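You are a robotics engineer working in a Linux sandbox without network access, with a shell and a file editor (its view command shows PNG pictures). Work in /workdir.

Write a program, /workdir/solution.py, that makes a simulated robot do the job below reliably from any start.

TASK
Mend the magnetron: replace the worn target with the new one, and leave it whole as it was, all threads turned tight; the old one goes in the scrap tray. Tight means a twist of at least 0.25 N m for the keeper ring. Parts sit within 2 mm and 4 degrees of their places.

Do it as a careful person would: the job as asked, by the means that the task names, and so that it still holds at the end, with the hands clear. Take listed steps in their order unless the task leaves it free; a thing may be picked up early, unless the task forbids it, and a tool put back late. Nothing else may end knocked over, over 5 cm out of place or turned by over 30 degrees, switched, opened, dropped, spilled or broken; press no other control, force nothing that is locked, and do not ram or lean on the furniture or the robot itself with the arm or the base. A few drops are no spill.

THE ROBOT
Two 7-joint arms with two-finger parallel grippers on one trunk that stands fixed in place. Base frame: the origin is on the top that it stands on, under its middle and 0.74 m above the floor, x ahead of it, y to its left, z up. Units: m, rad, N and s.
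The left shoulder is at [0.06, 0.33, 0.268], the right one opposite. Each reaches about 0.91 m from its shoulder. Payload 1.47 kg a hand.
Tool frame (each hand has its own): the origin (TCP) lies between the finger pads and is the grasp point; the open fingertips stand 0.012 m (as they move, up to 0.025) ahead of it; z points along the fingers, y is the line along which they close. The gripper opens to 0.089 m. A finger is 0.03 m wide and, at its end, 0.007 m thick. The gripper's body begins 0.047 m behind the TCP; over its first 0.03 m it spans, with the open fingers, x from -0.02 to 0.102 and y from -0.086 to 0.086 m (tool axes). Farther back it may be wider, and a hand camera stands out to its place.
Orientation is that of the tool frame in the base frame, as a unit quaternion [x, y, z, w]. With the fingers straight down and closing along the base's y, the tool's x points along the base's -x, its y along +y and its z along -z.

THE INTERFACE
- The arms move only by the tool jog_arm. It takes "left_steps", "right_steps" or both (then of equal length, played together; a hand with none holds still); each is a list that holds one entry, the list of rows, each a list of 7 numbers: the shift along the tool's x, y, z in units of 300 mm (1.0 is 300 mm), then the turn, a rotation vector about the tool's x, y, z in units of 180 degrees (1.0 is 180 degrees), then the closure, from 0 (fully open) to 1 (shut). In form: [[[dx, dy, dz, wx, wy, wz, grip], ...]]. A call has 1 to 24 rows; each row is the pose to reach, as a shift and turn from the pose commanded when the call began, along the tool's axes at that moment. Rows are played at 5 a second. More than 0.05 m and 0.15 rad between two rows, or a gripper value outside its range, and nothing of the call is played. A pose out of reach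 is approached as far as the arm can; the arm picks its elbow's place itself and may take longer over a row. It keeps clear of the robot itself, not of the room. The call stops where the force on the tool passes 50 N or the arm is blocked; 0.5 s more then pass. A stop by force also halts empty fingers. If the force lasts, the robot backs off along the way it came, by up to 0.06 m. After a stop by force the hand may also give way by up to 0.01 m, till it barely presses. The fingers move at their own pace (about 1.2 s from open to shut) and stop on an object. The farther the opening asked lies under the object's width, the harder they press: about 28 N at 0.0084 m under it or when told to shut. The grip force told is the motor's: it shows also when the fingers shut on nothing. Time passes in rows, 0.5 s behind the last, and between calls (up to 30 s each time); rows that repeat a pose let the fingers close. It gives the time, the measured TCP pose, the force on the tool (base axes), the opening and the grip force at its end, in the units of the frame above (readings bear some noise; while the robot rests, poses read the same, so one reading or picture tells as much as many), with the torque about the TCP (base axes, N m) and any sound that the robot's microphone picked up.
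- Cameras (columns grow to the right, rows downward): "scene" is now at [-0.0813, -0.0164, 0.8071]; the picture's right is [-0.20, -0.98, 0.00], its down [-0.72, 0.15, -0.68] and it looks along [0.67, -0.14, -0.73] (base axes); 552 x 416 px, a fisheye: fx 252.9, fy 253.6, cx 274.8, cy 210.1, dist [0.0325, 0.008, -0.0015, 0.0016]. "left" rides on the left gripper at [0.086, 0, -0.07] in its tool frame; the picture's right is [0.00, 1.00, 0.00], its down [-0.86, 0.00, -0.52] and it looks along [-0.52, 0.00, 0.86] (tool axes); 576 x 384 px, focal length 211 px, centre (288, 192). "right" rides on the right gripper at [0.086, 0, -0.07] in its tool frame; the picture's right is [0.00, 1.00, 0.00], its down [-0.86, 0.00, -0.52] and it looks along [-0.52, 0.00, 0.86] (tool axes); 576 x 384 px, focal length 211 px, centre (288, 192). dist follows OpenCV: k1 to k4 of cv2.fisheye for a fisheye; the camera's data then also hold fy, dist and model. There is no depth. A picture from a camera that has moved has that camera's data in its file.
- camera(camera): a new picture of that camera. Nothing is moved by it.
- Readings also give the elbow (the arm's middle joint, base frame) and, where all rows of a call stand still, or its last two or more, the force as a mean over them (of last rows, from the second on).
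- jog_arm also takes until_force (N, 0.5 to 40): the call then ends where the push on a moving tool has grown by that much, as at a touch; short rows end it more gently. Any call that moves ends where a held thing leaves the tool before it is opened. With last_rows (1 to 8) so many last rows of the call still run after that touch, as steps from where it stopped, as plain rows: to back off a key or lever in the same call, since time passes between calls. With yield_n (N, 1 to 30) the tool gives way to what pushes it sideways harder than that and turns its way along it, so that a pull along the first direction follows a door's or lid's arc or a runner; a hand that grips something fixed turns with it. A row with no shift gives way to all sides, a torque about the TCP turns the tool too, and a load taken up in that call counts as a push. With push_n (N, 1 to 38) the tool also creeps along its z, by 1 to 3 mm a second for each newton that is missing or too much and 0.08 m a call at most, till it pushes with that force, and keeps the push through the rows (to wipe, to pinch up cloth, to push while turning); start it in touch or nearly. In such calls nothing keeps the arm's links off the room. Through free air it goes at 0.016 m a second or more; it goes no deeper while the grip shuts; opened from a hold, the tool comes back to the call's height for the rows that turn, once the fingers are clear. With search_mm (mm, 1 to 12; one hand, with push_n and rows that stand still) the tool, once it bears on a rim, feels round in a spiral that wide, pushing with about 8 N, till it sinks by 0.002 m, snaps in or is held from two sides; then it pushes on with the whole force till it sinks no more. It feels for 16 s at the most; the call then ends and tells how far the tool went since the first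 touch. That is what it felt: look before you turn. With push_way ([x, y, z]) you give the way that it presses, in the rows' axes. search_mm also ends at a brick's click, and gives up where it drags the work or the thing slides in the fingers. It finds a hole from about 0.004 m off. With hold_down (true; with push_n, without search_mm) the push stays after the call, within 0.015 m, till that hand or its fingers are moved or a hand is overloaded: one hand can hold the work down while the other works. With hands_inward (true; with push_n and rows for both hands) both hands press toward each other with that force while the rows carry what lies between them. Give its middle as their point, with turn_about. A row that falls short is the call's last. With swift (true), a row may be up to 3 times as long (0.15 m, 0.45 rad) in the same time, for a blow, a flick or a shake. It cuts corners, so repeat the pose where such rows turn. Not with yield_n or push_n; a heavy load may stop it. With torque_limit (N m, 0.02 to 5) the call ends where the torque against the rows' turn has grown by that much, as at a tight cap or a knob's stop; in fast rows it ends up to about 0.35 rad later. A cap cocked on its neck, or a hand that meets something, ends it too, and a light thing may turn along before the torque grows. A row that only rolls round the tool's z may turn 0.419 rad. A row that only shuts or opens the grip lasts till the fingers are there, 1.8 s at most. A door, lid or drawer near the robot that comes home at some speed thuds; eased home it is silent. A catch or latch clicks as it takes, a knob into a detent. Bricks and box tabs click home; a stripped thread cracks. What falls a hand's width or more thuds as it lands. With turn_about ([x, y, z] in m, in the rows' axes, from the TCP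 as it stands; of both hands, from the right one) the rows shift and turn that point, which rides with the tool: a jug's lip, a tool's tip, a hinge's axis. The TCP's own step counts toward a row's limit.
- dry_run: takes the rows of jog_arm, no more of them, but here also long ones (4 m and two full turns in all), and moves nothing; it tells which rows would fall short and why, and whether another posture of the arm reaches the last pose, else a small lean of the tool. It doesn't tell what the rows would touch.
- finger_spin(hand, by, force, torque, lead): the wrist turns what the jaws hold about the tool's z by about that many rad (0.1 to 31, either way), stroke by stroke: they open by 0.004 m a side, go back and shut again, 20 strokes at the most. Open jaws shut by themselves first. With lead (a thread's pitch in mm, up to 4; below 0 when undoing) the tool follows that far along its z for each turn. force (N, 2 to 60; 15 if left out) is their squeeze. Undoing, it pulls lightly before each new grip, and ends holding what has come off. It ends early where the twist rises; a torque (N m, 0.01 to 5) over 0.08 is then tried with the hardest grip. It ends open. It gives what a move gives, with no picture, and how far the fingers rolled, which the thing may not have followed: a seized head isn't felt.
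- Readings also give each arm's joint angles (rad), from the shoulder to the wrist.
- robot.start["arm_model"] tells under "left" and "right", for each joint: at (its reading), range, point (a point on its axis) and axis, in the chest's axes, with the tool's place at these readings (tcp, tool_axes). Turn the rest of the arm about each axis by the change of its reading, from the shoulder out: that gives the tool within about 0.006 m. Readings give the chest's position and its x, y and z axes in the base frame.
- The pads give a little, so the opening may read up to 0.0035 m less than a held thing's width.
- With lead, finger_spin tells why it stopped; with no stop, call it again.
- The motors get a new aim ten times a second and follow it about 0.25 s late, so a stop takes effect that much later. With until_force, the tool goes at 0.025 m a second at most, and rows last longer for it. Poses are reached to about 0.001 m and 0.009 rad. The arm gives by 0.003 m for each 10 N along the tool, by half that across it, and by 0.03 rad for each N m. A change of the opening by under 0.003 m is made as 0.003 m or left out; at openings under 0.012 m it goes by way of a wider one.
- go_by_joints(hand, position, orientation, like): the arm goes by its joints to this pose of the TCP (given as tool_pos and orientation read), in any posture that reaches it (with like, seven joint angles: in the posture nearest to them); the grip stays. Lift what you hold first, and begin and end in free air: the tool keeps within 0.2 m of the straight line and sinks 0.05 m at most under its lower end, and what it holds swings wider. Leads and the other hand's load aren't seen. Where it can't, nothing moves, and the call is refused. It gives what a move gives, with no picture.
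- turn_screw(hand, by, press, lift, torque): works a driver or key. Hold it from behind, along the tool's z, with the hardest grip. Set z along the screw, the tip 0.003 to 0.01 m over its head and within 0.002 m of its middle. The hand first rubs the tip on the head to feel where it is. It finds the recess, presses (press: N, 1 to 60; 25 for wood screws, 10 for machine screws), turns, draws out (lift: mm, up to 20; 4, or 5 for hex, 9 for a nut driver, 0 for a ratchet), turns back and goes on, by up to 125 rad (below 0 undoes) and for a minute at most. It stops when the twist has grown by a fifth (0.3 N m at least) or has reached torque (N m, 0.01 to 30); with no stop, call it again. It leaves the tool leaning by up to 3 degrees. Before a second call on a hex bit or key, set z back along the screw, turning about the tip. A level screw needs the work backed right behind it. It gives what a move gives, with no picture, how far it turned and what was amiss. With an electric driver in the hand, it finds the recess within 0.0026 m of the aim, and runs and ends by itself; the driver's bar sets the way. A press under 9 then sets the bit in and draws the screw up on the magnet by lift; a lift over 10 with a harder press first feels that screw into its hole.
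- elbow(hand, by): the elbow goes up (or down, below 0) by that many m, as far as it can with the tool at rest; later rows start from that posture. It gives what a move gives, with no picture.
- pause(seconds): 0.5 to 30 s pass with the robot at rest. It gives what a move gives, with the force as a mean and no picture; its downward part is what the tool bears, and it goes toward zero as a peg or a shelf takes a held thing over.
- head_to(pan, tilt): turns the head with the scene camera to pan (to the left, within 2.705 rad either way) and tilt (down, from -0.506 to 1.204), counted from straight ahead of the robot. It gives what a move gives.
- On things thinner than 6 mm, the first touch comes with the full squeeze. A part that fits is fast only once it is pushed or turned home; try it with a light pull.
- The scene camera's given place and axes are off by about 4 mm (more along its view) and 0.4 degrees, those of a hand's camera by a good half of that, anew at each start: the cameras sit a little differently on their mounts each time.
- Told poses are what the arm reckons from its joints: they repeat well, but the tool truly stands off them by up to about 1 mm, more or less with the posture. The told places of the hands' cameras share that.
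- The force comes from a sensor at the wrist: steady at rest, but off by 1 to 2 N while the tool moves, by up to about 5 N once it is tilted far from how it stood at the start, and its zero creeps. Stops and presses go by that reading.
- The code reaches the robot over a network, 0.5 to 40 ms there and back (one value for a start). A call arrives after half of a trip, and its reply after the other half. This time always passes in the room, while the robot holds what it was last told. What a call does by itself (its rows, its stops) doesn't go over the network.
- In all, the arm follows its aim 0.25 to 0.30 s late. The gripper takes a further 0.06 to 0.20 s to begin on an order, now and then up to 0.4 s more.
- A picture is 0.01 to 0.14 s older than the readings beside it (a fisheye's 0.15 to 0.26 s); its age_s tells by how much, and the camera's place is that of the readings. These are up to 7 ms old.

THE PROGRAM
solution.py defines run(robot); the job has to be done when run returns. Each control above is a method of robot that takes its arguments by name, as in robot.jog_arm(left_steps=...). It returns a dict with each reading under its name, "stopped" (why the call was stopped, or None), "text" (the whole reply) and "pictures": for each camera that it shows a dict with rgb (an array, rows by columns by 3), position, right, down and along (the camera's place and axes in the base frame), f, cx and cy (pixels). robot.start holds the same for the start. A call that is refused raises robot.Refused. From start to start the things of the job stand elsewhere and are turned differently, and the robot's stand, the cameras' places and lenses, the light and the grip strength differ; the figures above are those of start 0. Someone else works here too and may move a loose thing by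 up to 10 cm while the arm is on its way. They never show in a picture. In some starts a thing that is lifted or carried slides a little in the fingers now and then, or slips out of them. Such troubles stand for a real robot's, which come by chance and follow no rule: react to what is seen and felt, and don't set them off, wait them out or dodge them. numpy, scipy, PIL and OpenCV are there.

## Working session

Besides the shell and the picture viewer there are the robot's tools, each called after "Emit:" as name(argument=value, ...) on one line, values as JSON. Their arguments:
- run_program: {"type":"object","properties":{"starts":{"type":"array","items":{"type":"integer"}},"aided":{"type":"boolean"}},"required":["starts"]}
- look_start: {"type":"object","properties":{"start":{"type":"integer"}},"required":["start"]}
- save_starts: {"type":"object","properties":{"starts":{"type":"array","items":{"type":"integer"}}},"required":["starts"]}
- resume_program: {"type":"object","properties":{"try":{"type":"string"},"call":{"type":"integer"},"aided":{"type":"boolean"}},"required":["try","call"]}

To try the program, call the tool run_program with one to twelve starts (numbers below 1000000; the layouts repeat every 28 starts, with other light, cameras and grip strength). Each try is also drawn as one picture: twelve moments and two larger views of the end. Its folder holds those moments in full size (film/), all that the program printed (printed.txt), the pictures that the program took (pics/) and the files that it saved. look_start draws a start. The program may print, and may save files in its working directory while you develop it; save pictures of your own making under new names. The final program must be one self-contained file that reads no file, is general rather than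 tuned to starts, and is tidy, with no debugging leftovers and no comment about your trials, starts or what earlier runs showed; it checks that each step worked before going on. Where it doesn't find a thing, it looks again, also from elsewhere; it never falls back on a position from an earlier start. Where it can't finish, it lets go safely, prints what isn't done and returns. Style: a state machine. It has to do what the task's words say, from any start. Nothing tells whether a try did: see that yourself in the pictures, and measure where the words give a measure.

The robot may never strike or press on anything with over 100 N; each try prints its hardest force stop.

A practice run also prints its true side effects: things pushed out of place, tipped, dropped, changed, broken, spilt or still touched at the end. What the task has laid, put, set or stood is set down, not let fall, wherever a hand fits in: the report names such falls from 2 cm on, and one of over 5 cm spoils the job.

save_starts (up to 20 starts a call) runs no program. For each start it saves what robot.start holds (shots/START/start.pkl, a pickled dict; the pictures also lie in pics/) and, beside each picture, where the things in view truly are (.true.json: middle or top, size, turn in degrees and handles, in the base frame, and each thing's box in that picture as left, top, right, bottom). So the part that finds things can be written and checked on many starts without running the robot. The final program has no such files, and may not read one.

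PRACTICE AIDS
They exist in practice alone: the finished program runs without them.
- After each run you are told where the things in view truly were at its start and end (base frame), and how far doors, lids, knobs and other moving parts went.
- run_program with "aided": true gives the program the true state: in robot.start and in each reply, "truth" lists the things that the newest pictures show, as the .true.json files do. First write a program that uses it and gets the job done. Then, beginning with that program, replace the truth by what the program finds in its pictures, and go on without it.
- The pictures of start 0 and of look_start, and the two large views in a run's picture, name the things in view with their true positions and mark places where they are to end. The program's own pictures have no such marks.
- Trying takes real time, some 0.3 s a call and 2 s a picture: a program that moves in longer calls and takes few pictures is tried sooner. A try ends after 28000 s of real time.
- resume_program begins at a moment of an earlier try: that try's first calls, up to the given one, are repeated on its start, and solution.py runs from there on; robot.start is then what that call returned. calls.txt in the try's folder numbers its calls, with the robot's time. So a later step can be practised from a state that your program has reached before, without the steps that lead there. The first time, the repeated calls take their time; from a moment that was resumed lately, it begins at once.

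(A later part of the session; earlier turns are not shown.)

Emit:
run_program(starts=[1,9], aided=true)

```text
start 1: the program ran to its end; ended at 301 s after 277 calls; force stops 0; side effects: none; picture: runs/022_start1/film.png
truly, at the start (base frame, m): new target middle [0.561, -0.293, 0.014], turned -175.0 degrees; ground shield middle [0.51, -0.19, 0.065], turned 0.0 degrees; dust cover middle [0.51, -0.19, 0.095], turned 0.0 degrees; scrap top [0.763, -0.214, 0.012], turned 70.0 degrees; magnetron leaflet middle [0.613, 0.172, 0.133], turned 7.0 degrees; grey kit board middle [0.51, -0.13, 0.004], turned 0.0 degrees; magnetron middle [0.51, -0.19, 0.038], turned 0.0 degrees
truly, at the end (base frame, m): new target middle [0.561, -0.293, 0.014], turned -175.0 degrees; ground shield middle [0.51, -0.19, 0.065], turned 0.0 degrees; dust cover middle [0.51, -0.19, 0.095], turned 0.0 degrees; scrap top [0.763, -0.214, 0.012], turned 70.0 degrees; scrap tray middle [0.763, -0.214, 0.022], turned 70.0 degrees; magnetron middle [0.51, -0.19, 0.038], turned 0.0 degrees; grey kit board middle [0.51, -0.13, 0.004], turned 0.0 degrees; magnetron leaflet middle [0.613, 0.172, 0.133], turned 7.0 degrees
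    calib [-1.4 -0.   1.1  1.7  0.1 -1.1] [ 0.5099 -0.19    0.0945] err 0.35
SURVEY: the hand didn't get to [ 0.764 -0.173  0.19 ]
recover dust cover t=41
    calib [ 0.1 -0.   0.2 -1.   0.2 -1.3] [ 0.51   -0.19    0.0945] err 0.25
SURVEY: the hand didn't get to [ 0.764 -0.172  0.19 ]
recover dust cover t=78
    calib [ 0.1  0.  -0.   0.7  0.4  3.8] [ 0.5101 -0.1899  0.0945] err 0.32
SURVEY: the hand didn't get to [ 0.763 -0.173  0.19 ]
recover dust cover t=114
    calib [-0.2  0.2  0.1  0.4 -1.6 -0.2] [ 0.5101 -0.1899  0.0945] err 0.33
SURVEY: the hand didn't get to [ 0.764 -0.173  0.19 ]
recover dust cover t=152
    calib [ 0.1 -0.1 -0.  -0.4  0.2 -0.5] [ 0.5101 -0.1898  0.0945] err 0.27
SURVEY: the hand didn't get to [ 0.764 -0.173  0.19 ]
recover dust cover t=189
    calib [ 0.1 -0.  -0.1 -1.1  0.1  1. ] [ 0.51   -0.1898  0.0945] err 0.29
SURVEY: the hand didn't get to [ 0.764 -0.172  0.19 ]
recover dust cover t=226
    calib [-0.   0.2 -0.   0.7 -1.6  0.3] [ 0.5099 -0.1899  0.0945] err 0.33
SURVEY: the hand didn't get to [ 0.764 -0.173  0.19 ]
recover dust cover t=263
    calib [-0.1 -0.4 -0.   0.1  2.7 -3.1] [ 0.51   -0.1898  0.0945] err 0.27
SURVEY: the hand didn't get to [ 0.764 -0.172  0.19 ]
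recover dust cover t=300
finish dust cover t=300
FINISH: the hand didn't get to [ 0.743 -0.179  0.25 ]
Not done: the dust cover is still to be put on the board.
Not done: the ground shield is still to be put on the board.
Not done: the keeper ring is still to be put on the board.
Not done: the worn target is still to be put in the scrap tray.
Not done: the new target is still to be put on the magnetron.
Not done: the keeper ring is still to be put on the magnetron.
Not done: the ground shield is still to be put on the magnetron.
Not done: the dust cover is still to be put on the magnetron.

start 9: the program crashed; ended at 324 s after 256 calls; force stops 0; side effects: sh worn is still touched; picture: runs/022_start9/film.png
truly, at the start (base frame, m): new target middle [0.583, -0.287, 0.015], turned 119.0 degrees; ground shield middle [0.56, -0.19, 0.065], turned 0.0 degrees; dust cover middle [0.56, -0.19, 0.095], turned 0.0 degrees; scrap top [0.723, -0.302, 0.011], turned 169.0 degrees; magnetron middle [0.56, -0.19, 0.038], turned 0.0 degrees; magnetron leaflet middle [0.555, 0.183, 0.133], turned 7.0 degrees; grey kit board middle [0.56, -0.13, 0.004], turned 0.0 degrees
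truly, at the end (base frame, m): new target middle [0.583, -0.287, 0.015], turned 119.0 degrees; ground shield middle [0.4, -0.121, 0.031], turned 0.0 degrees; dust cover middle [0.34, -0.19, 0.021], turned 0.0 degrees; keeper ring middle [0.42, -0.219, 0.018], turned 162.0 degrees; worn target middle [0.559, -0.19, 0.091], turned -1.0 degrees; scrap top [0.723, -0.303, 0.011], turned 169.0 degrees; magnetron middle [0.559, -0.191, 0.038], turned -1.0 degrees; grey kit board middle [0.56, -0.13, 0.004], turned 0.0 degrees; scrap tray middle [0.723, -0.304, 0.021], turned 169.0 degrees; magnetron leaflet middle [0.555, 0.183, 0.133], turned 7.0 degrees
e force on the tool changed by as much as was asked; the commanded pose now 
    release foot 0.0074 held [  0.    1.  -20.6] F [-0.3 -0.4  0.4] Mz 0.01 yaw 1.57
    k25 match[1] ground shield [ 0.3998 -0.1214  0.0303] tilt 2 q 0.89 | err [ 0.8 -0.4 -0.7] tilt 0 0.1s
locate keeper ring t=121
    k27 match[1] keeper ring [ 0.5604 -0.1902  0.0698] tilt 2 q 0.78 | err [ 0.4 -0.2 -0.2] tilt 0 0.1s
unscrew keeper ring t=135
      stop t=261 z=0.1194 F=[-0.4, -0.9, 0.0] Mz=0.0 stopped in row 2 (right hand): the held thing left the tool; the commanded pose is now the measured one
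CARRY: the keeper ring has left the fingers
recover keeper ring t=261
locate keeper ring t=263
    k29 match[1] keeper ring [ 0.5579 -0.1833  0.0176] tilt 6 q 0.32 | err [ -4.1   4.7 -59.4] tilt 9 0.1s
    k29 match[13] keeper ring [ 0.5624 -0.1889  0.0761] tilt 9 q 0.85 | err [ 0.4 -0.9 -0.9] tilt 9 1.5s
unscrew keeper ring t=282
    k30 match[13] keeper ring [ 0.4202 -0.2208  0.1008] tilt 1 q 0.98 | err [ 0.2 -0.8 -0.2] tilt 0 0.1s
      stop t=293 z=0.0344 F=[-0.3, -0.8, 0.3] Mz=0.02 stopped in row 10 (right hand): the force on the tool changed by as much as was asked; the commanded pose now 
    release foot 0.0082 held [  0.   -0.4 -16.2] F [-0.3 -0.8  0.3] Mz 0.02 yaw 1.57
    k32 match[1] keeper ring [ 0.4202 -0.2196  0.0166] tilt 0 q 0.99 | err [ 0.2 -0.6 -1.4] tilt 0 0.1s
locate worn target t=304
    k35 match[1] worn target [ 0.5598 -0.1903  0.0696] tilt 2 q 0.90 | err [-0.2 -0.3 -1.4] tilt 0 0.1s
Traceback (most recent call last):
  File "solution.py", line 957, in run
    Job(robot).run()
    ~~~~~~~~~~~~~~^^
  File "solution.py", line 564, in run
    state = getattr(self, state.name.lower())()
  File "solution.py", line 993, in g
    return f(self)
  File "solution.py", line 843, in carry
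    self.place = {Goal.BOARD: self.free_place(), Goal.TRAY: self.tray.middle,
                              ~~~~~~~~~~~~~~~^^
  File "solution.py", line 703, in free_place
    offsets = [PARKING[self.part]] * (self.part in PARKING) + SPARE_PLACES
               ~~~~~~~^^^^^^^^^^^
KeyError: Part(name='worn target', radius=0.0162, height=0.013, rims=(0.012, 0.0008), marks=((0.0071, 0.013, 1), (0.0112, 0.013, 1)), colours=('gold', 'copper'), fitted=0.064, width=0.033, bite=0.005)
```

```bash
cd /workdir && wc -l dev/p1.py dev/p2.py dev/dbg.py && cat dev/p1.py
```

```text
  367 dev/p1.py
  590 dev/p2.py
   43 dev/dbg.py
 1000 total
"""Replaces the worn target of a magnetron, working with the right hand and its camera.

Cover, shield and keeper ring come off, the worn target goes into the scrap tray, the new one
into the seat, and the three parts go back on. Every part is a body of revolution, so it is found
by fitting its circles to the edges in the pictures. Units are m, rad and N, in the base frame.
"""
from dataclasses import dataclass, field
from enum import Enum, auto
from functools import cached_property
from itertools import chain

import cv2
import numpy as np
from scipy.optimize import least_squares
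from scipy.spatial.transform import Rotation

UP = np.array([0.0, 0.0, 1.0])

# ------------------------------------------------------------------------------------ the kit

BOARD = 0.008                       # height of the board that the kit stands on
PLATE_HALF, PLATE_TOP = 0.060, 0.018
TRAY_HALF, TRAY_FLOOR, TRAY_RIM = (0.055, 0.050), 0.012, 0.036
THREAD_PITCH = 0.0015


@dataclass(frozen=True)
class Part:
    """A round part. Heights count from its foot."""
    name: str
    radius: float
    height: float
    rims: tuple         # heights of the upper and the lower outer edge
    marks: tuple        # further circles: radius, height and face (1 upper, -1 lower)
    colours: tuple      # of the upper and the lower face
    fitted: float       # height of its foot above the table when it sits on the magnetron
    width: float = 0.0  # across the place where it is gripped
    bite: float = 0.0   # height of the fingertips when it is gripped


COVER = Part("dust cover", 0.0276, 0.025, (0.0082, 0.0062), ((0.0109, 0.0235, 1),),
             ("red", "red"), 0.082, 0.022, 0.012)
SHIELD = Part("ground shield", 0.029, 0.046, (0.0455, 0.0), ((0.0168, 0.0448, 1),),
              ("steel", "steel"), 0.042, 0.058, 0.022)
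RING = Part("keeper ring", 0.0236, 0.020, (0.019, 0.0005), ((0.0137, 0.0195, 1),),
            ("gold", "gold"), 0.060, 0.047, 0.003)
WORN = Part("worn target", 0.0162, 0.013, (0.012, 0.0008), ((0.0071, 0.013, 1), (0.0112, 0.013, 1)),
            ("gold", "copper"), 0.064, 0.033, 0.005)
NEW = Part("new target", 0.0162, 0.013, (0.012, 0.0008), (),
           ("gold", "copper"), 0.064, 0.033, 0.005)
SEAT = Part("target seat", 0.0196, 0.008, (0.0075, 0.0), ((0.0167, 0.006, 1),),
            ("copper", "copper"), 0.060)

# ----------------------------------------------------------------------------------- geometry


def unit(v):
    return v / np.maximum(np.linalg.norm(v, axis=-1, keepdims=True), 1e-12)


def rotation(rotvec):
    return Rotation.from_rotvec(rotvec).as_matrix()


def across(axis):
    """Two unit vectors square to the axis and to each other."""
    first = unit(np.cross([0.0, 1.0, 0.0] if abs(axis[1]) < 0.9 else UP, axis))
    return np.array([first, np.cross(axis, first)])


def spokes(axis, count):
    angles = np.arange(count) * 2 * np.pi / count
    return np.stack([np.cos(angles), np.sin(angles)], 1) @ across(axis)


def leaning_axes(*degrees):
    """Directions all round the vertical at each of these angles from it."""
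    return [np.cos(a) * UP + np.sin(a) * spoke for a in np.radians(degrees)
            for spoke in spokes(UP, 1 + int(15 * np.sin(a)))]


def grid(*ranges):
    return np.stack(np.meshgrid(*ranges, indexing="ij"), -1).reshape(-1, len(ranges))


def steps(middle, span, step):
    return middle + step * np.arange(-round(span / step), round(span / step) + 1)


def tip_length(opening):
    """How far the fingertips, which swing on 55 mm links, stand ahead of the TCP."""
    return np.sqrt(0.055 ** 2 - (opening / 2 - 0.009) ** 2) - 0.030


@dataclass
class Pose:
    """Where a part is: its middle, its axis from foot to top, and how well the pictures agree."""
    middle: np.ndarray
    axis: np.ndarray = field(default_factory=UP.copy)
    quality: float = 0.0

    @property
    def tilt(self):
        return np.degrees(np.arccos(np.clip(self.axis[2], -1, 1)))


@dataclass
class Tray:
    middle: np.ndarray
    turn: float
    whole: bool


# ------------------------------------------------------------------------------------- vision

HUES = {"red": (340, 372), "copper": (8, 34), "gold": (34, 72)}
OPPONENT = np.array([[1, 1, 1], [1, -1, 0], [1, 1, -2]]) / np.sqrt([[3], [2], [6]])


class View:
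    """A picture of the hand camera. The mount is its place in the tool frame and a small turn."""

    def __init__(self, picture, tcp, tool, opening, mount):
        self.rgb, self.focal = picture["rgb"], picture["f"]
        self.centre = np.array([picture["cx"], picture["cy"]]) - 0.5
        told = np.array([picture["right"], picture["down"], picture["along"]]).T
        self.told = Rotation.from_matrix(told).as_matrix()
        self.tcp, self.tool, self.opening = tcp, tool, opening
        self.set_mount(mount)
        self.masks = {}

    def set_mount(self, mount):
        self.eye = self.tcp + self.tool @ mount[:3]
        self.axes = self.told @ rotation(mount[3:])

    def project(self, points):
        local = (points - self.eye) @ self.axes
        return self.centre + self.focal * local[..., :2] / np.maximum(local[..., 2:], 1e-3)

    @staticmethod
    def sample(image, pixels):
        """The image's values at an array of pixels that has two leading dimensions."""
        pixels = pixels.astype(np.float32)
        return np.concatenate([cv2.remap(image, pixels[i:i + 30000], None, cv2.INTER_LINEAR)
                               for i in range(0, len(pixels), 30000)])

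    @cached_property
    def clear(self):
        """1 where the hand doesn't hide the scene."""
        mask = np.ones(self.rgb.shape[:2], np.float32)
        mask[int(0.9 * len(mask)):] = 0
        tip = tip_length(self.opening) + 0.002
        for side in (-1, 1):
            corners = np.array([[x, side * (self.opening / 2 + y), z] for x in (-0.016, 0.016)
                                for y, z in ((0, tip), (0.012, tip), (0, -0.047), (0.05, -0.047))])
            pixels = np.round(self.project(self.tcp + corners @ self.tool.T)).astype(np.int32)
            cv2.fillConvexPoly(mask, cv2.convexHull(pixels), 0)
        return mask

    @cached_property
    def gradients(self):
        """Along columns and rows, each of the brightness and of two colour differences."""
        image = cv2.transform(16 * np.sqrt(self.rgb.astype(np.float32) + 10), OPPONENT)
        image = cv2.GaussianBlur(image, (0, 0), 0.6)
        return [cv2.Scharr(image, -1, dx, 1 - dx, scale=1 / 32) for dx in (1, 0)]

    @cached_property
    def grain(self):
        """The direction of the edges, as a doubled angle, whatever their contrast."""
        gx, gy = self.gradients
        tensor = np.dstack([(gx * gx - gy * gy).sum(2), (2 * gx * gy).sum(2)])
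        strength = (gx * gx + gy * gy).sum(2)
        return cv2.GaussianBlur(tensor * (self.clear / (strength + 30))[..., None], (0, 0), 1.0)

    def mask(self, colour):
        if colour not in self.masks:
            smooth = cv2.GaussianBlur(self.rgb, (3, 3), 0).astype(np.float32) / 255
            hue, saturation, _ = cv2.split(cv2.cvtColor(smooth, cv2.COLOR_RGB2HSV))
            if colour == "steel":
                found = saturation < 0.4
            else:
                low, high = HUES[colour]
                found = ((hue - low) % 360 < high - low) & (saturation > 0.25)
            self.masks[colour] = found * self.clear
        return self.masks[colour]


def outline(part, view, middles, axis, count, upper_only):
    """For each middle: points on the part's edges, the edges' normals in the picture, and
    which of the points face the camera."""
    radial = spokes(axis, count)
    feet = middles - axis * part.height / 2
    pieces = []
    circles = [(part.radius, part.rims[0], 1, True), (part.radius, part.rims[1], -1, True)]
    for radius, z, face, outer in circles + [(*mark, False) for mark in part.marks]:
        points = feet[:, None] + z * axis + radius * radial
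        sight = view.eye - points
        visible = face * (sight @ axis) > 0
        if outer:
            wall = (sight * radial).sum(-1) > 0
            visible = visible ^ wall if part.rims[0] - part.rims[1] < 0.005 else visible | wall
        if not (upper_only and z < 0.003):
            pieces.append((points, np.cross(axis, radial), visible))
    sight = view.eye - feet
    level = sight - np.outer(sight @ axis, axis)
    cosine = np.minimum(part.radius / np.linalg.norm(level, axis=1, keepdims=True), 1)
    heights = np.arange(part.rims[0] - 0.003, max(part.rims[1], 0.005 * upper_only), -0.003)
    for side in (-1, 1):
        graze = cosine * unit(level) + side * np.sqrt(1 - cosine ** 2) * np.cross(axis, unit(level))
        points = (feet + part.radius * graze)[:, None] + heights[:, None] * axis
        pieces.append((points, np.tile(axis, (len(heights), 1)),
                       np.tile(cosine < 0.6, (1, len(heights)))))
    points, tangents, visible = zip(*pieces)
    points = np.concatenate(points, 1)
    pixels = view.project(points)
    along = unit(view.project(points + 1e-4 * np.concatenate(tangents)) - pixels)
    visible = np.concatenate(visible, 1) & (view.sample(view.clear, pixels) > 0.99)
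    return points, pixels, along[..., ::-1] * [1, -1], visible


def colouring(part, view, middles, axis):
    """For each middle: the share of the side facing the camera that has the part's colour."""
    def share(radius, z, colour):
        ring = (z - part.height / 2) * axis + radius * spokes(axis, 8)
        pixels = view.project(middles[:, None] + ring)
        return (view.sample(view.mask(colour), pixels).sum(1)
                / np.maximum(view.sample(view.clear, pixels).sum(1), 2))

    upper, lower = (share(0.87 * part.radius, *face) for face in zip(part.rims, part.colours))
    if not part.marks:
        upper = np.minimum(upper, share(0.56 * part.radius, part.rims[0], part.colours[0]))
    facing = unit(view.eye - middles) @ axis
    wall = share(0.001, part.height / 2, part.colours[1])
    return np.where(facing > 0.3, upper, np.where(facing < -0.3, lower, wall))


def agreement(part, view, middles, axis, upper_only=False):
    """For each middle: how well the picture's edges and colours go with the part being there."""
    colour = colouring(part, view, middles, axis)
    score = np.zeros(len(middles))
    likely = np.flatnonzero(colour > 0.4)
    for some in np.split(likely, range(4000, len(likely), 4000)) if len(likely) else ():
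        _, pixels, normals, visible = outline(part, view, middles[some], axis, 24, upper_only)
        grain, nx, ny = view.sample(view.grain, pixels), normals[..., 0], normals[..., 1]
        aligned = grain[..., 0] * (nx * nx - ny * ny) + grain[..., 1] * 2 * nx * ny
        score[some] = (aligned * visible).sum(1) / np.maximum(visible.sum(1), 20)
    return score * colour


def find_edges(part, view, pose, reach, upper_only):
    """Looks for an edge within reach (pixels) of each outline point. Returns the points that
    have one, with their edges and normals, and the number of points looked at."""
    points, pixels, normals, visible = (
        a[0] for a in outline(part, view, pose.middle[None], pose.axis, 64, upper_only))
    offsets = np.arange(-reach, reach + 0.1, 0.5)
    lines = pixels[:, None] + offsets[:, None] * normals[:, None]
    weights = [1.0 if part.colours[0] == "steel" else 0.4, 1.0, 1.0]
    gx, gy = (view.sample(g, lines) * weights for g in view.gradients)
    slope = np.linalg.norm(gx * normals[:, :1, None] + gy * normals[:, 1:, None], axis=2)
    whole = np.sqrt((gx * gx + gy * gy).sum(2))
    before, here, after = slope[:, :-2], slope[:, 1:-1], slope[:, 2:]
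    peaks = (here >= before) & (here > after) & (here > 0.85 * whole[:, 1:-1]) & (here > 2.0)
    merit = peaks * np.sqrt(here) * np.exp(-1.4 * (offsets[1:-1] / reach) ** 2)
    best = np.arange(len(merit)), merit.argmax(1)
    bend = np.minimum(before[best] - 2 * here[best] + after[best], -1e-6)
    offset = offsets[1:-1][best[1]] + 0.25 * (before[best] - after[best]) / bend
    found = visible & peaks.any(1)
    return points[found], (pixels + offset[:, None] * normals)[found], normals[found], visible.sum()


def misses(views, edges, shift):
    """The distances in pixels between the shifted outline points and their edges."""
    return np.concatenate([((view.project(shift(points)) - pixels) * normals).sum(1)
                           for view, (points, pixels, normals, _) in zip(views, edges)])


def refine(part, views, pose, upper_only=False, level=False):
    """Fits the outline to the edges. A level part keeps its height and its axis."""
    slack = np.array([0.01, 0.01] + ([1e-5, 1e-4, 1e-4] if level else [0.01, 0.3, 0.3]))
    for reach in (5, 3, 2, 2):
        edges = [find_edges(part, view, pose, reach, upper_only) for view in views]
        tangents = across(pose.axis)

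        def residuals(x):
            move, turn = (x * slack)[:3], rotation((x * slack)[3:] @ tangents)
            shifted = misses(views, edges, lambda p: (p - pose.middle) @ turn.T + pose.middle + move)
            return np.concatenate([shifted, x])

        result = least_squares(residuals, np.zeros(5), loss="cauchy", f_scale=reach / 4, max_nfev=8)
        change = result.x * slack
        pose = Pose(pose.middle + change[:3], rotation(change[3:] @ tangents) @ pose.axis)
    close = (np.abs(result.fun[:-5]) < 0.8).sum() / max(sum(e[3] for e in edges), 40 * len(views))
    colour = np.mean([colouring(part, view, pose.middle[None], pose.axis) for view in views])
    pose.quality = close * min(1.0, colour / 0.75)
    return pose


def match(part, views, middles, axes, upper_only=False, level=False):
    """The pose that agrees best with the views, from a search over these middles and axes."""
    trials = []
    for axis in axes:
        score = sum(agreement(part, view, middles, axis, upper_only) for view in views)
        trials.append((score.max(), Pose(middles[score.argmax()], axis)))
    trials.sort(key=lambda trial: -trial[0])
    return max((refine(part, views, pose, upper_only, level) for _, pose in trials[:5]),
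               key=lambda pose: pose.quality)


def candidates(part, view, middles, count=3):
    """The most likely places of the part among these middles, from a single view."""
    score = agreement(part, view, middles, UP)
    found = []
    while len(found) < count and score.max() > 0.1:
        best = middles[score.argmax()]
        found.append(Pose(best, quality=score.max()))
        score[np.linalg.norm(middles[:, :2] - best[:2], axis=1) < 0.025] = 0
    return found


def calibrate(views, mount, pose):
    """Fits the camera's mount and the fitted cover's place to views from several sides."""
    slack = np.array([0.003] * 3 + [0.005] * 3 + [0.01] * 2)
    x = np.zeros(8)
    for _ in range(3):
        near = grid(steps(0, 0.008, 0.001), steps(0, 0.008, 0.001), [0]) + pose.middle
        poses = [match(COVER, [view], near, [UP], True, True) for view in views]
        edges = [find_edges(COVER, view, own, 2, True) for view, own in zip(views, poses)]
        edges = [(e[0] - own.middle + pose.middle, *e[1:]) for e, own in zip(edges, poses)]

        def residuals(x):
            for view in views:
                view.set_mount(mount + (x * slack)[:6])
            return np.concatenate([misses(views, edges, lambda p: p + [*(x * slack)[6:], 0]), 2 * x])

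        result = least_squares(residuals, x, loss="soft_l1", f_scale=0.5)
        x = result.x
    error = np.median(np.abs(residuals(x)))
    return mount + (x * slack)[:6], Pose(pose.middle + [*(x * slack)[6:], 0]), error


def contours(mask):
    return cv2.findContours(mask, cv2.RETR_EXTERNAL, cv2.CHAIN_APPROX_NONE)[0]


def find_tray(view):
    """The largest yellow patch: its middle, its turn, and whether it is the whole tray."""
    xs, ys = steps(view.eye[0], 0.4, 0.002), steps(view.eye[1] + 0.08, 0.2, 0.002)
    plane = grid(xs, ys, [TRAY_RIM - 0.01]).reshape(len(xs), len(ys), 3)
    mask = (view.sample(view.mask("gold"), view.project(plane)) > 0.5).astype(np.uint8)
    cv2.drawContours(mask, contours(mask), -1, 1, cv2.FILLED)
    disc = cv2.getStructuringElement(cv2.MORPH_ELLIPSE, (21, 21))
    patches = contours(cv2.morphologyEx(mask, cv2.MORPH_OPEN, disc))
    if not patches or max(map(cv2.contourArea, patches)) < 700:
        return None
    rim = max(patches, key=cv2.contourArea)[:, 0]
    middle, size, degrees = cv2.minAreaRect(plane[rim[:, 1], rim[:, 0], :2].astype(np.float32))
    turn = np.radians(degrees + 90 * (size[1] > size[0]))
    return Tray(np.array(middle), turn, 0.09 < min(size) and max(size) < 0.13)


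def find_heading(views, axis):
    """The magnetron's turn, from the two brass nuts on its water pipes."""
    headings = np.radians(np.arange(-180, 180, 2))
    nuts = np.array([[x, y, 0.030] for x in (-0.016, -0.009, 0.009, 0.016) for y in (0.044, 0.050)])
    points = np.array([nuts @ rotation(heading * UP).T + [*axis, 0] for heading in headings])
    score = sum(view.sample(view.mask("gold"), view.project(points)).sum(1) for view in views)
    return headings[score.argmax()]
```

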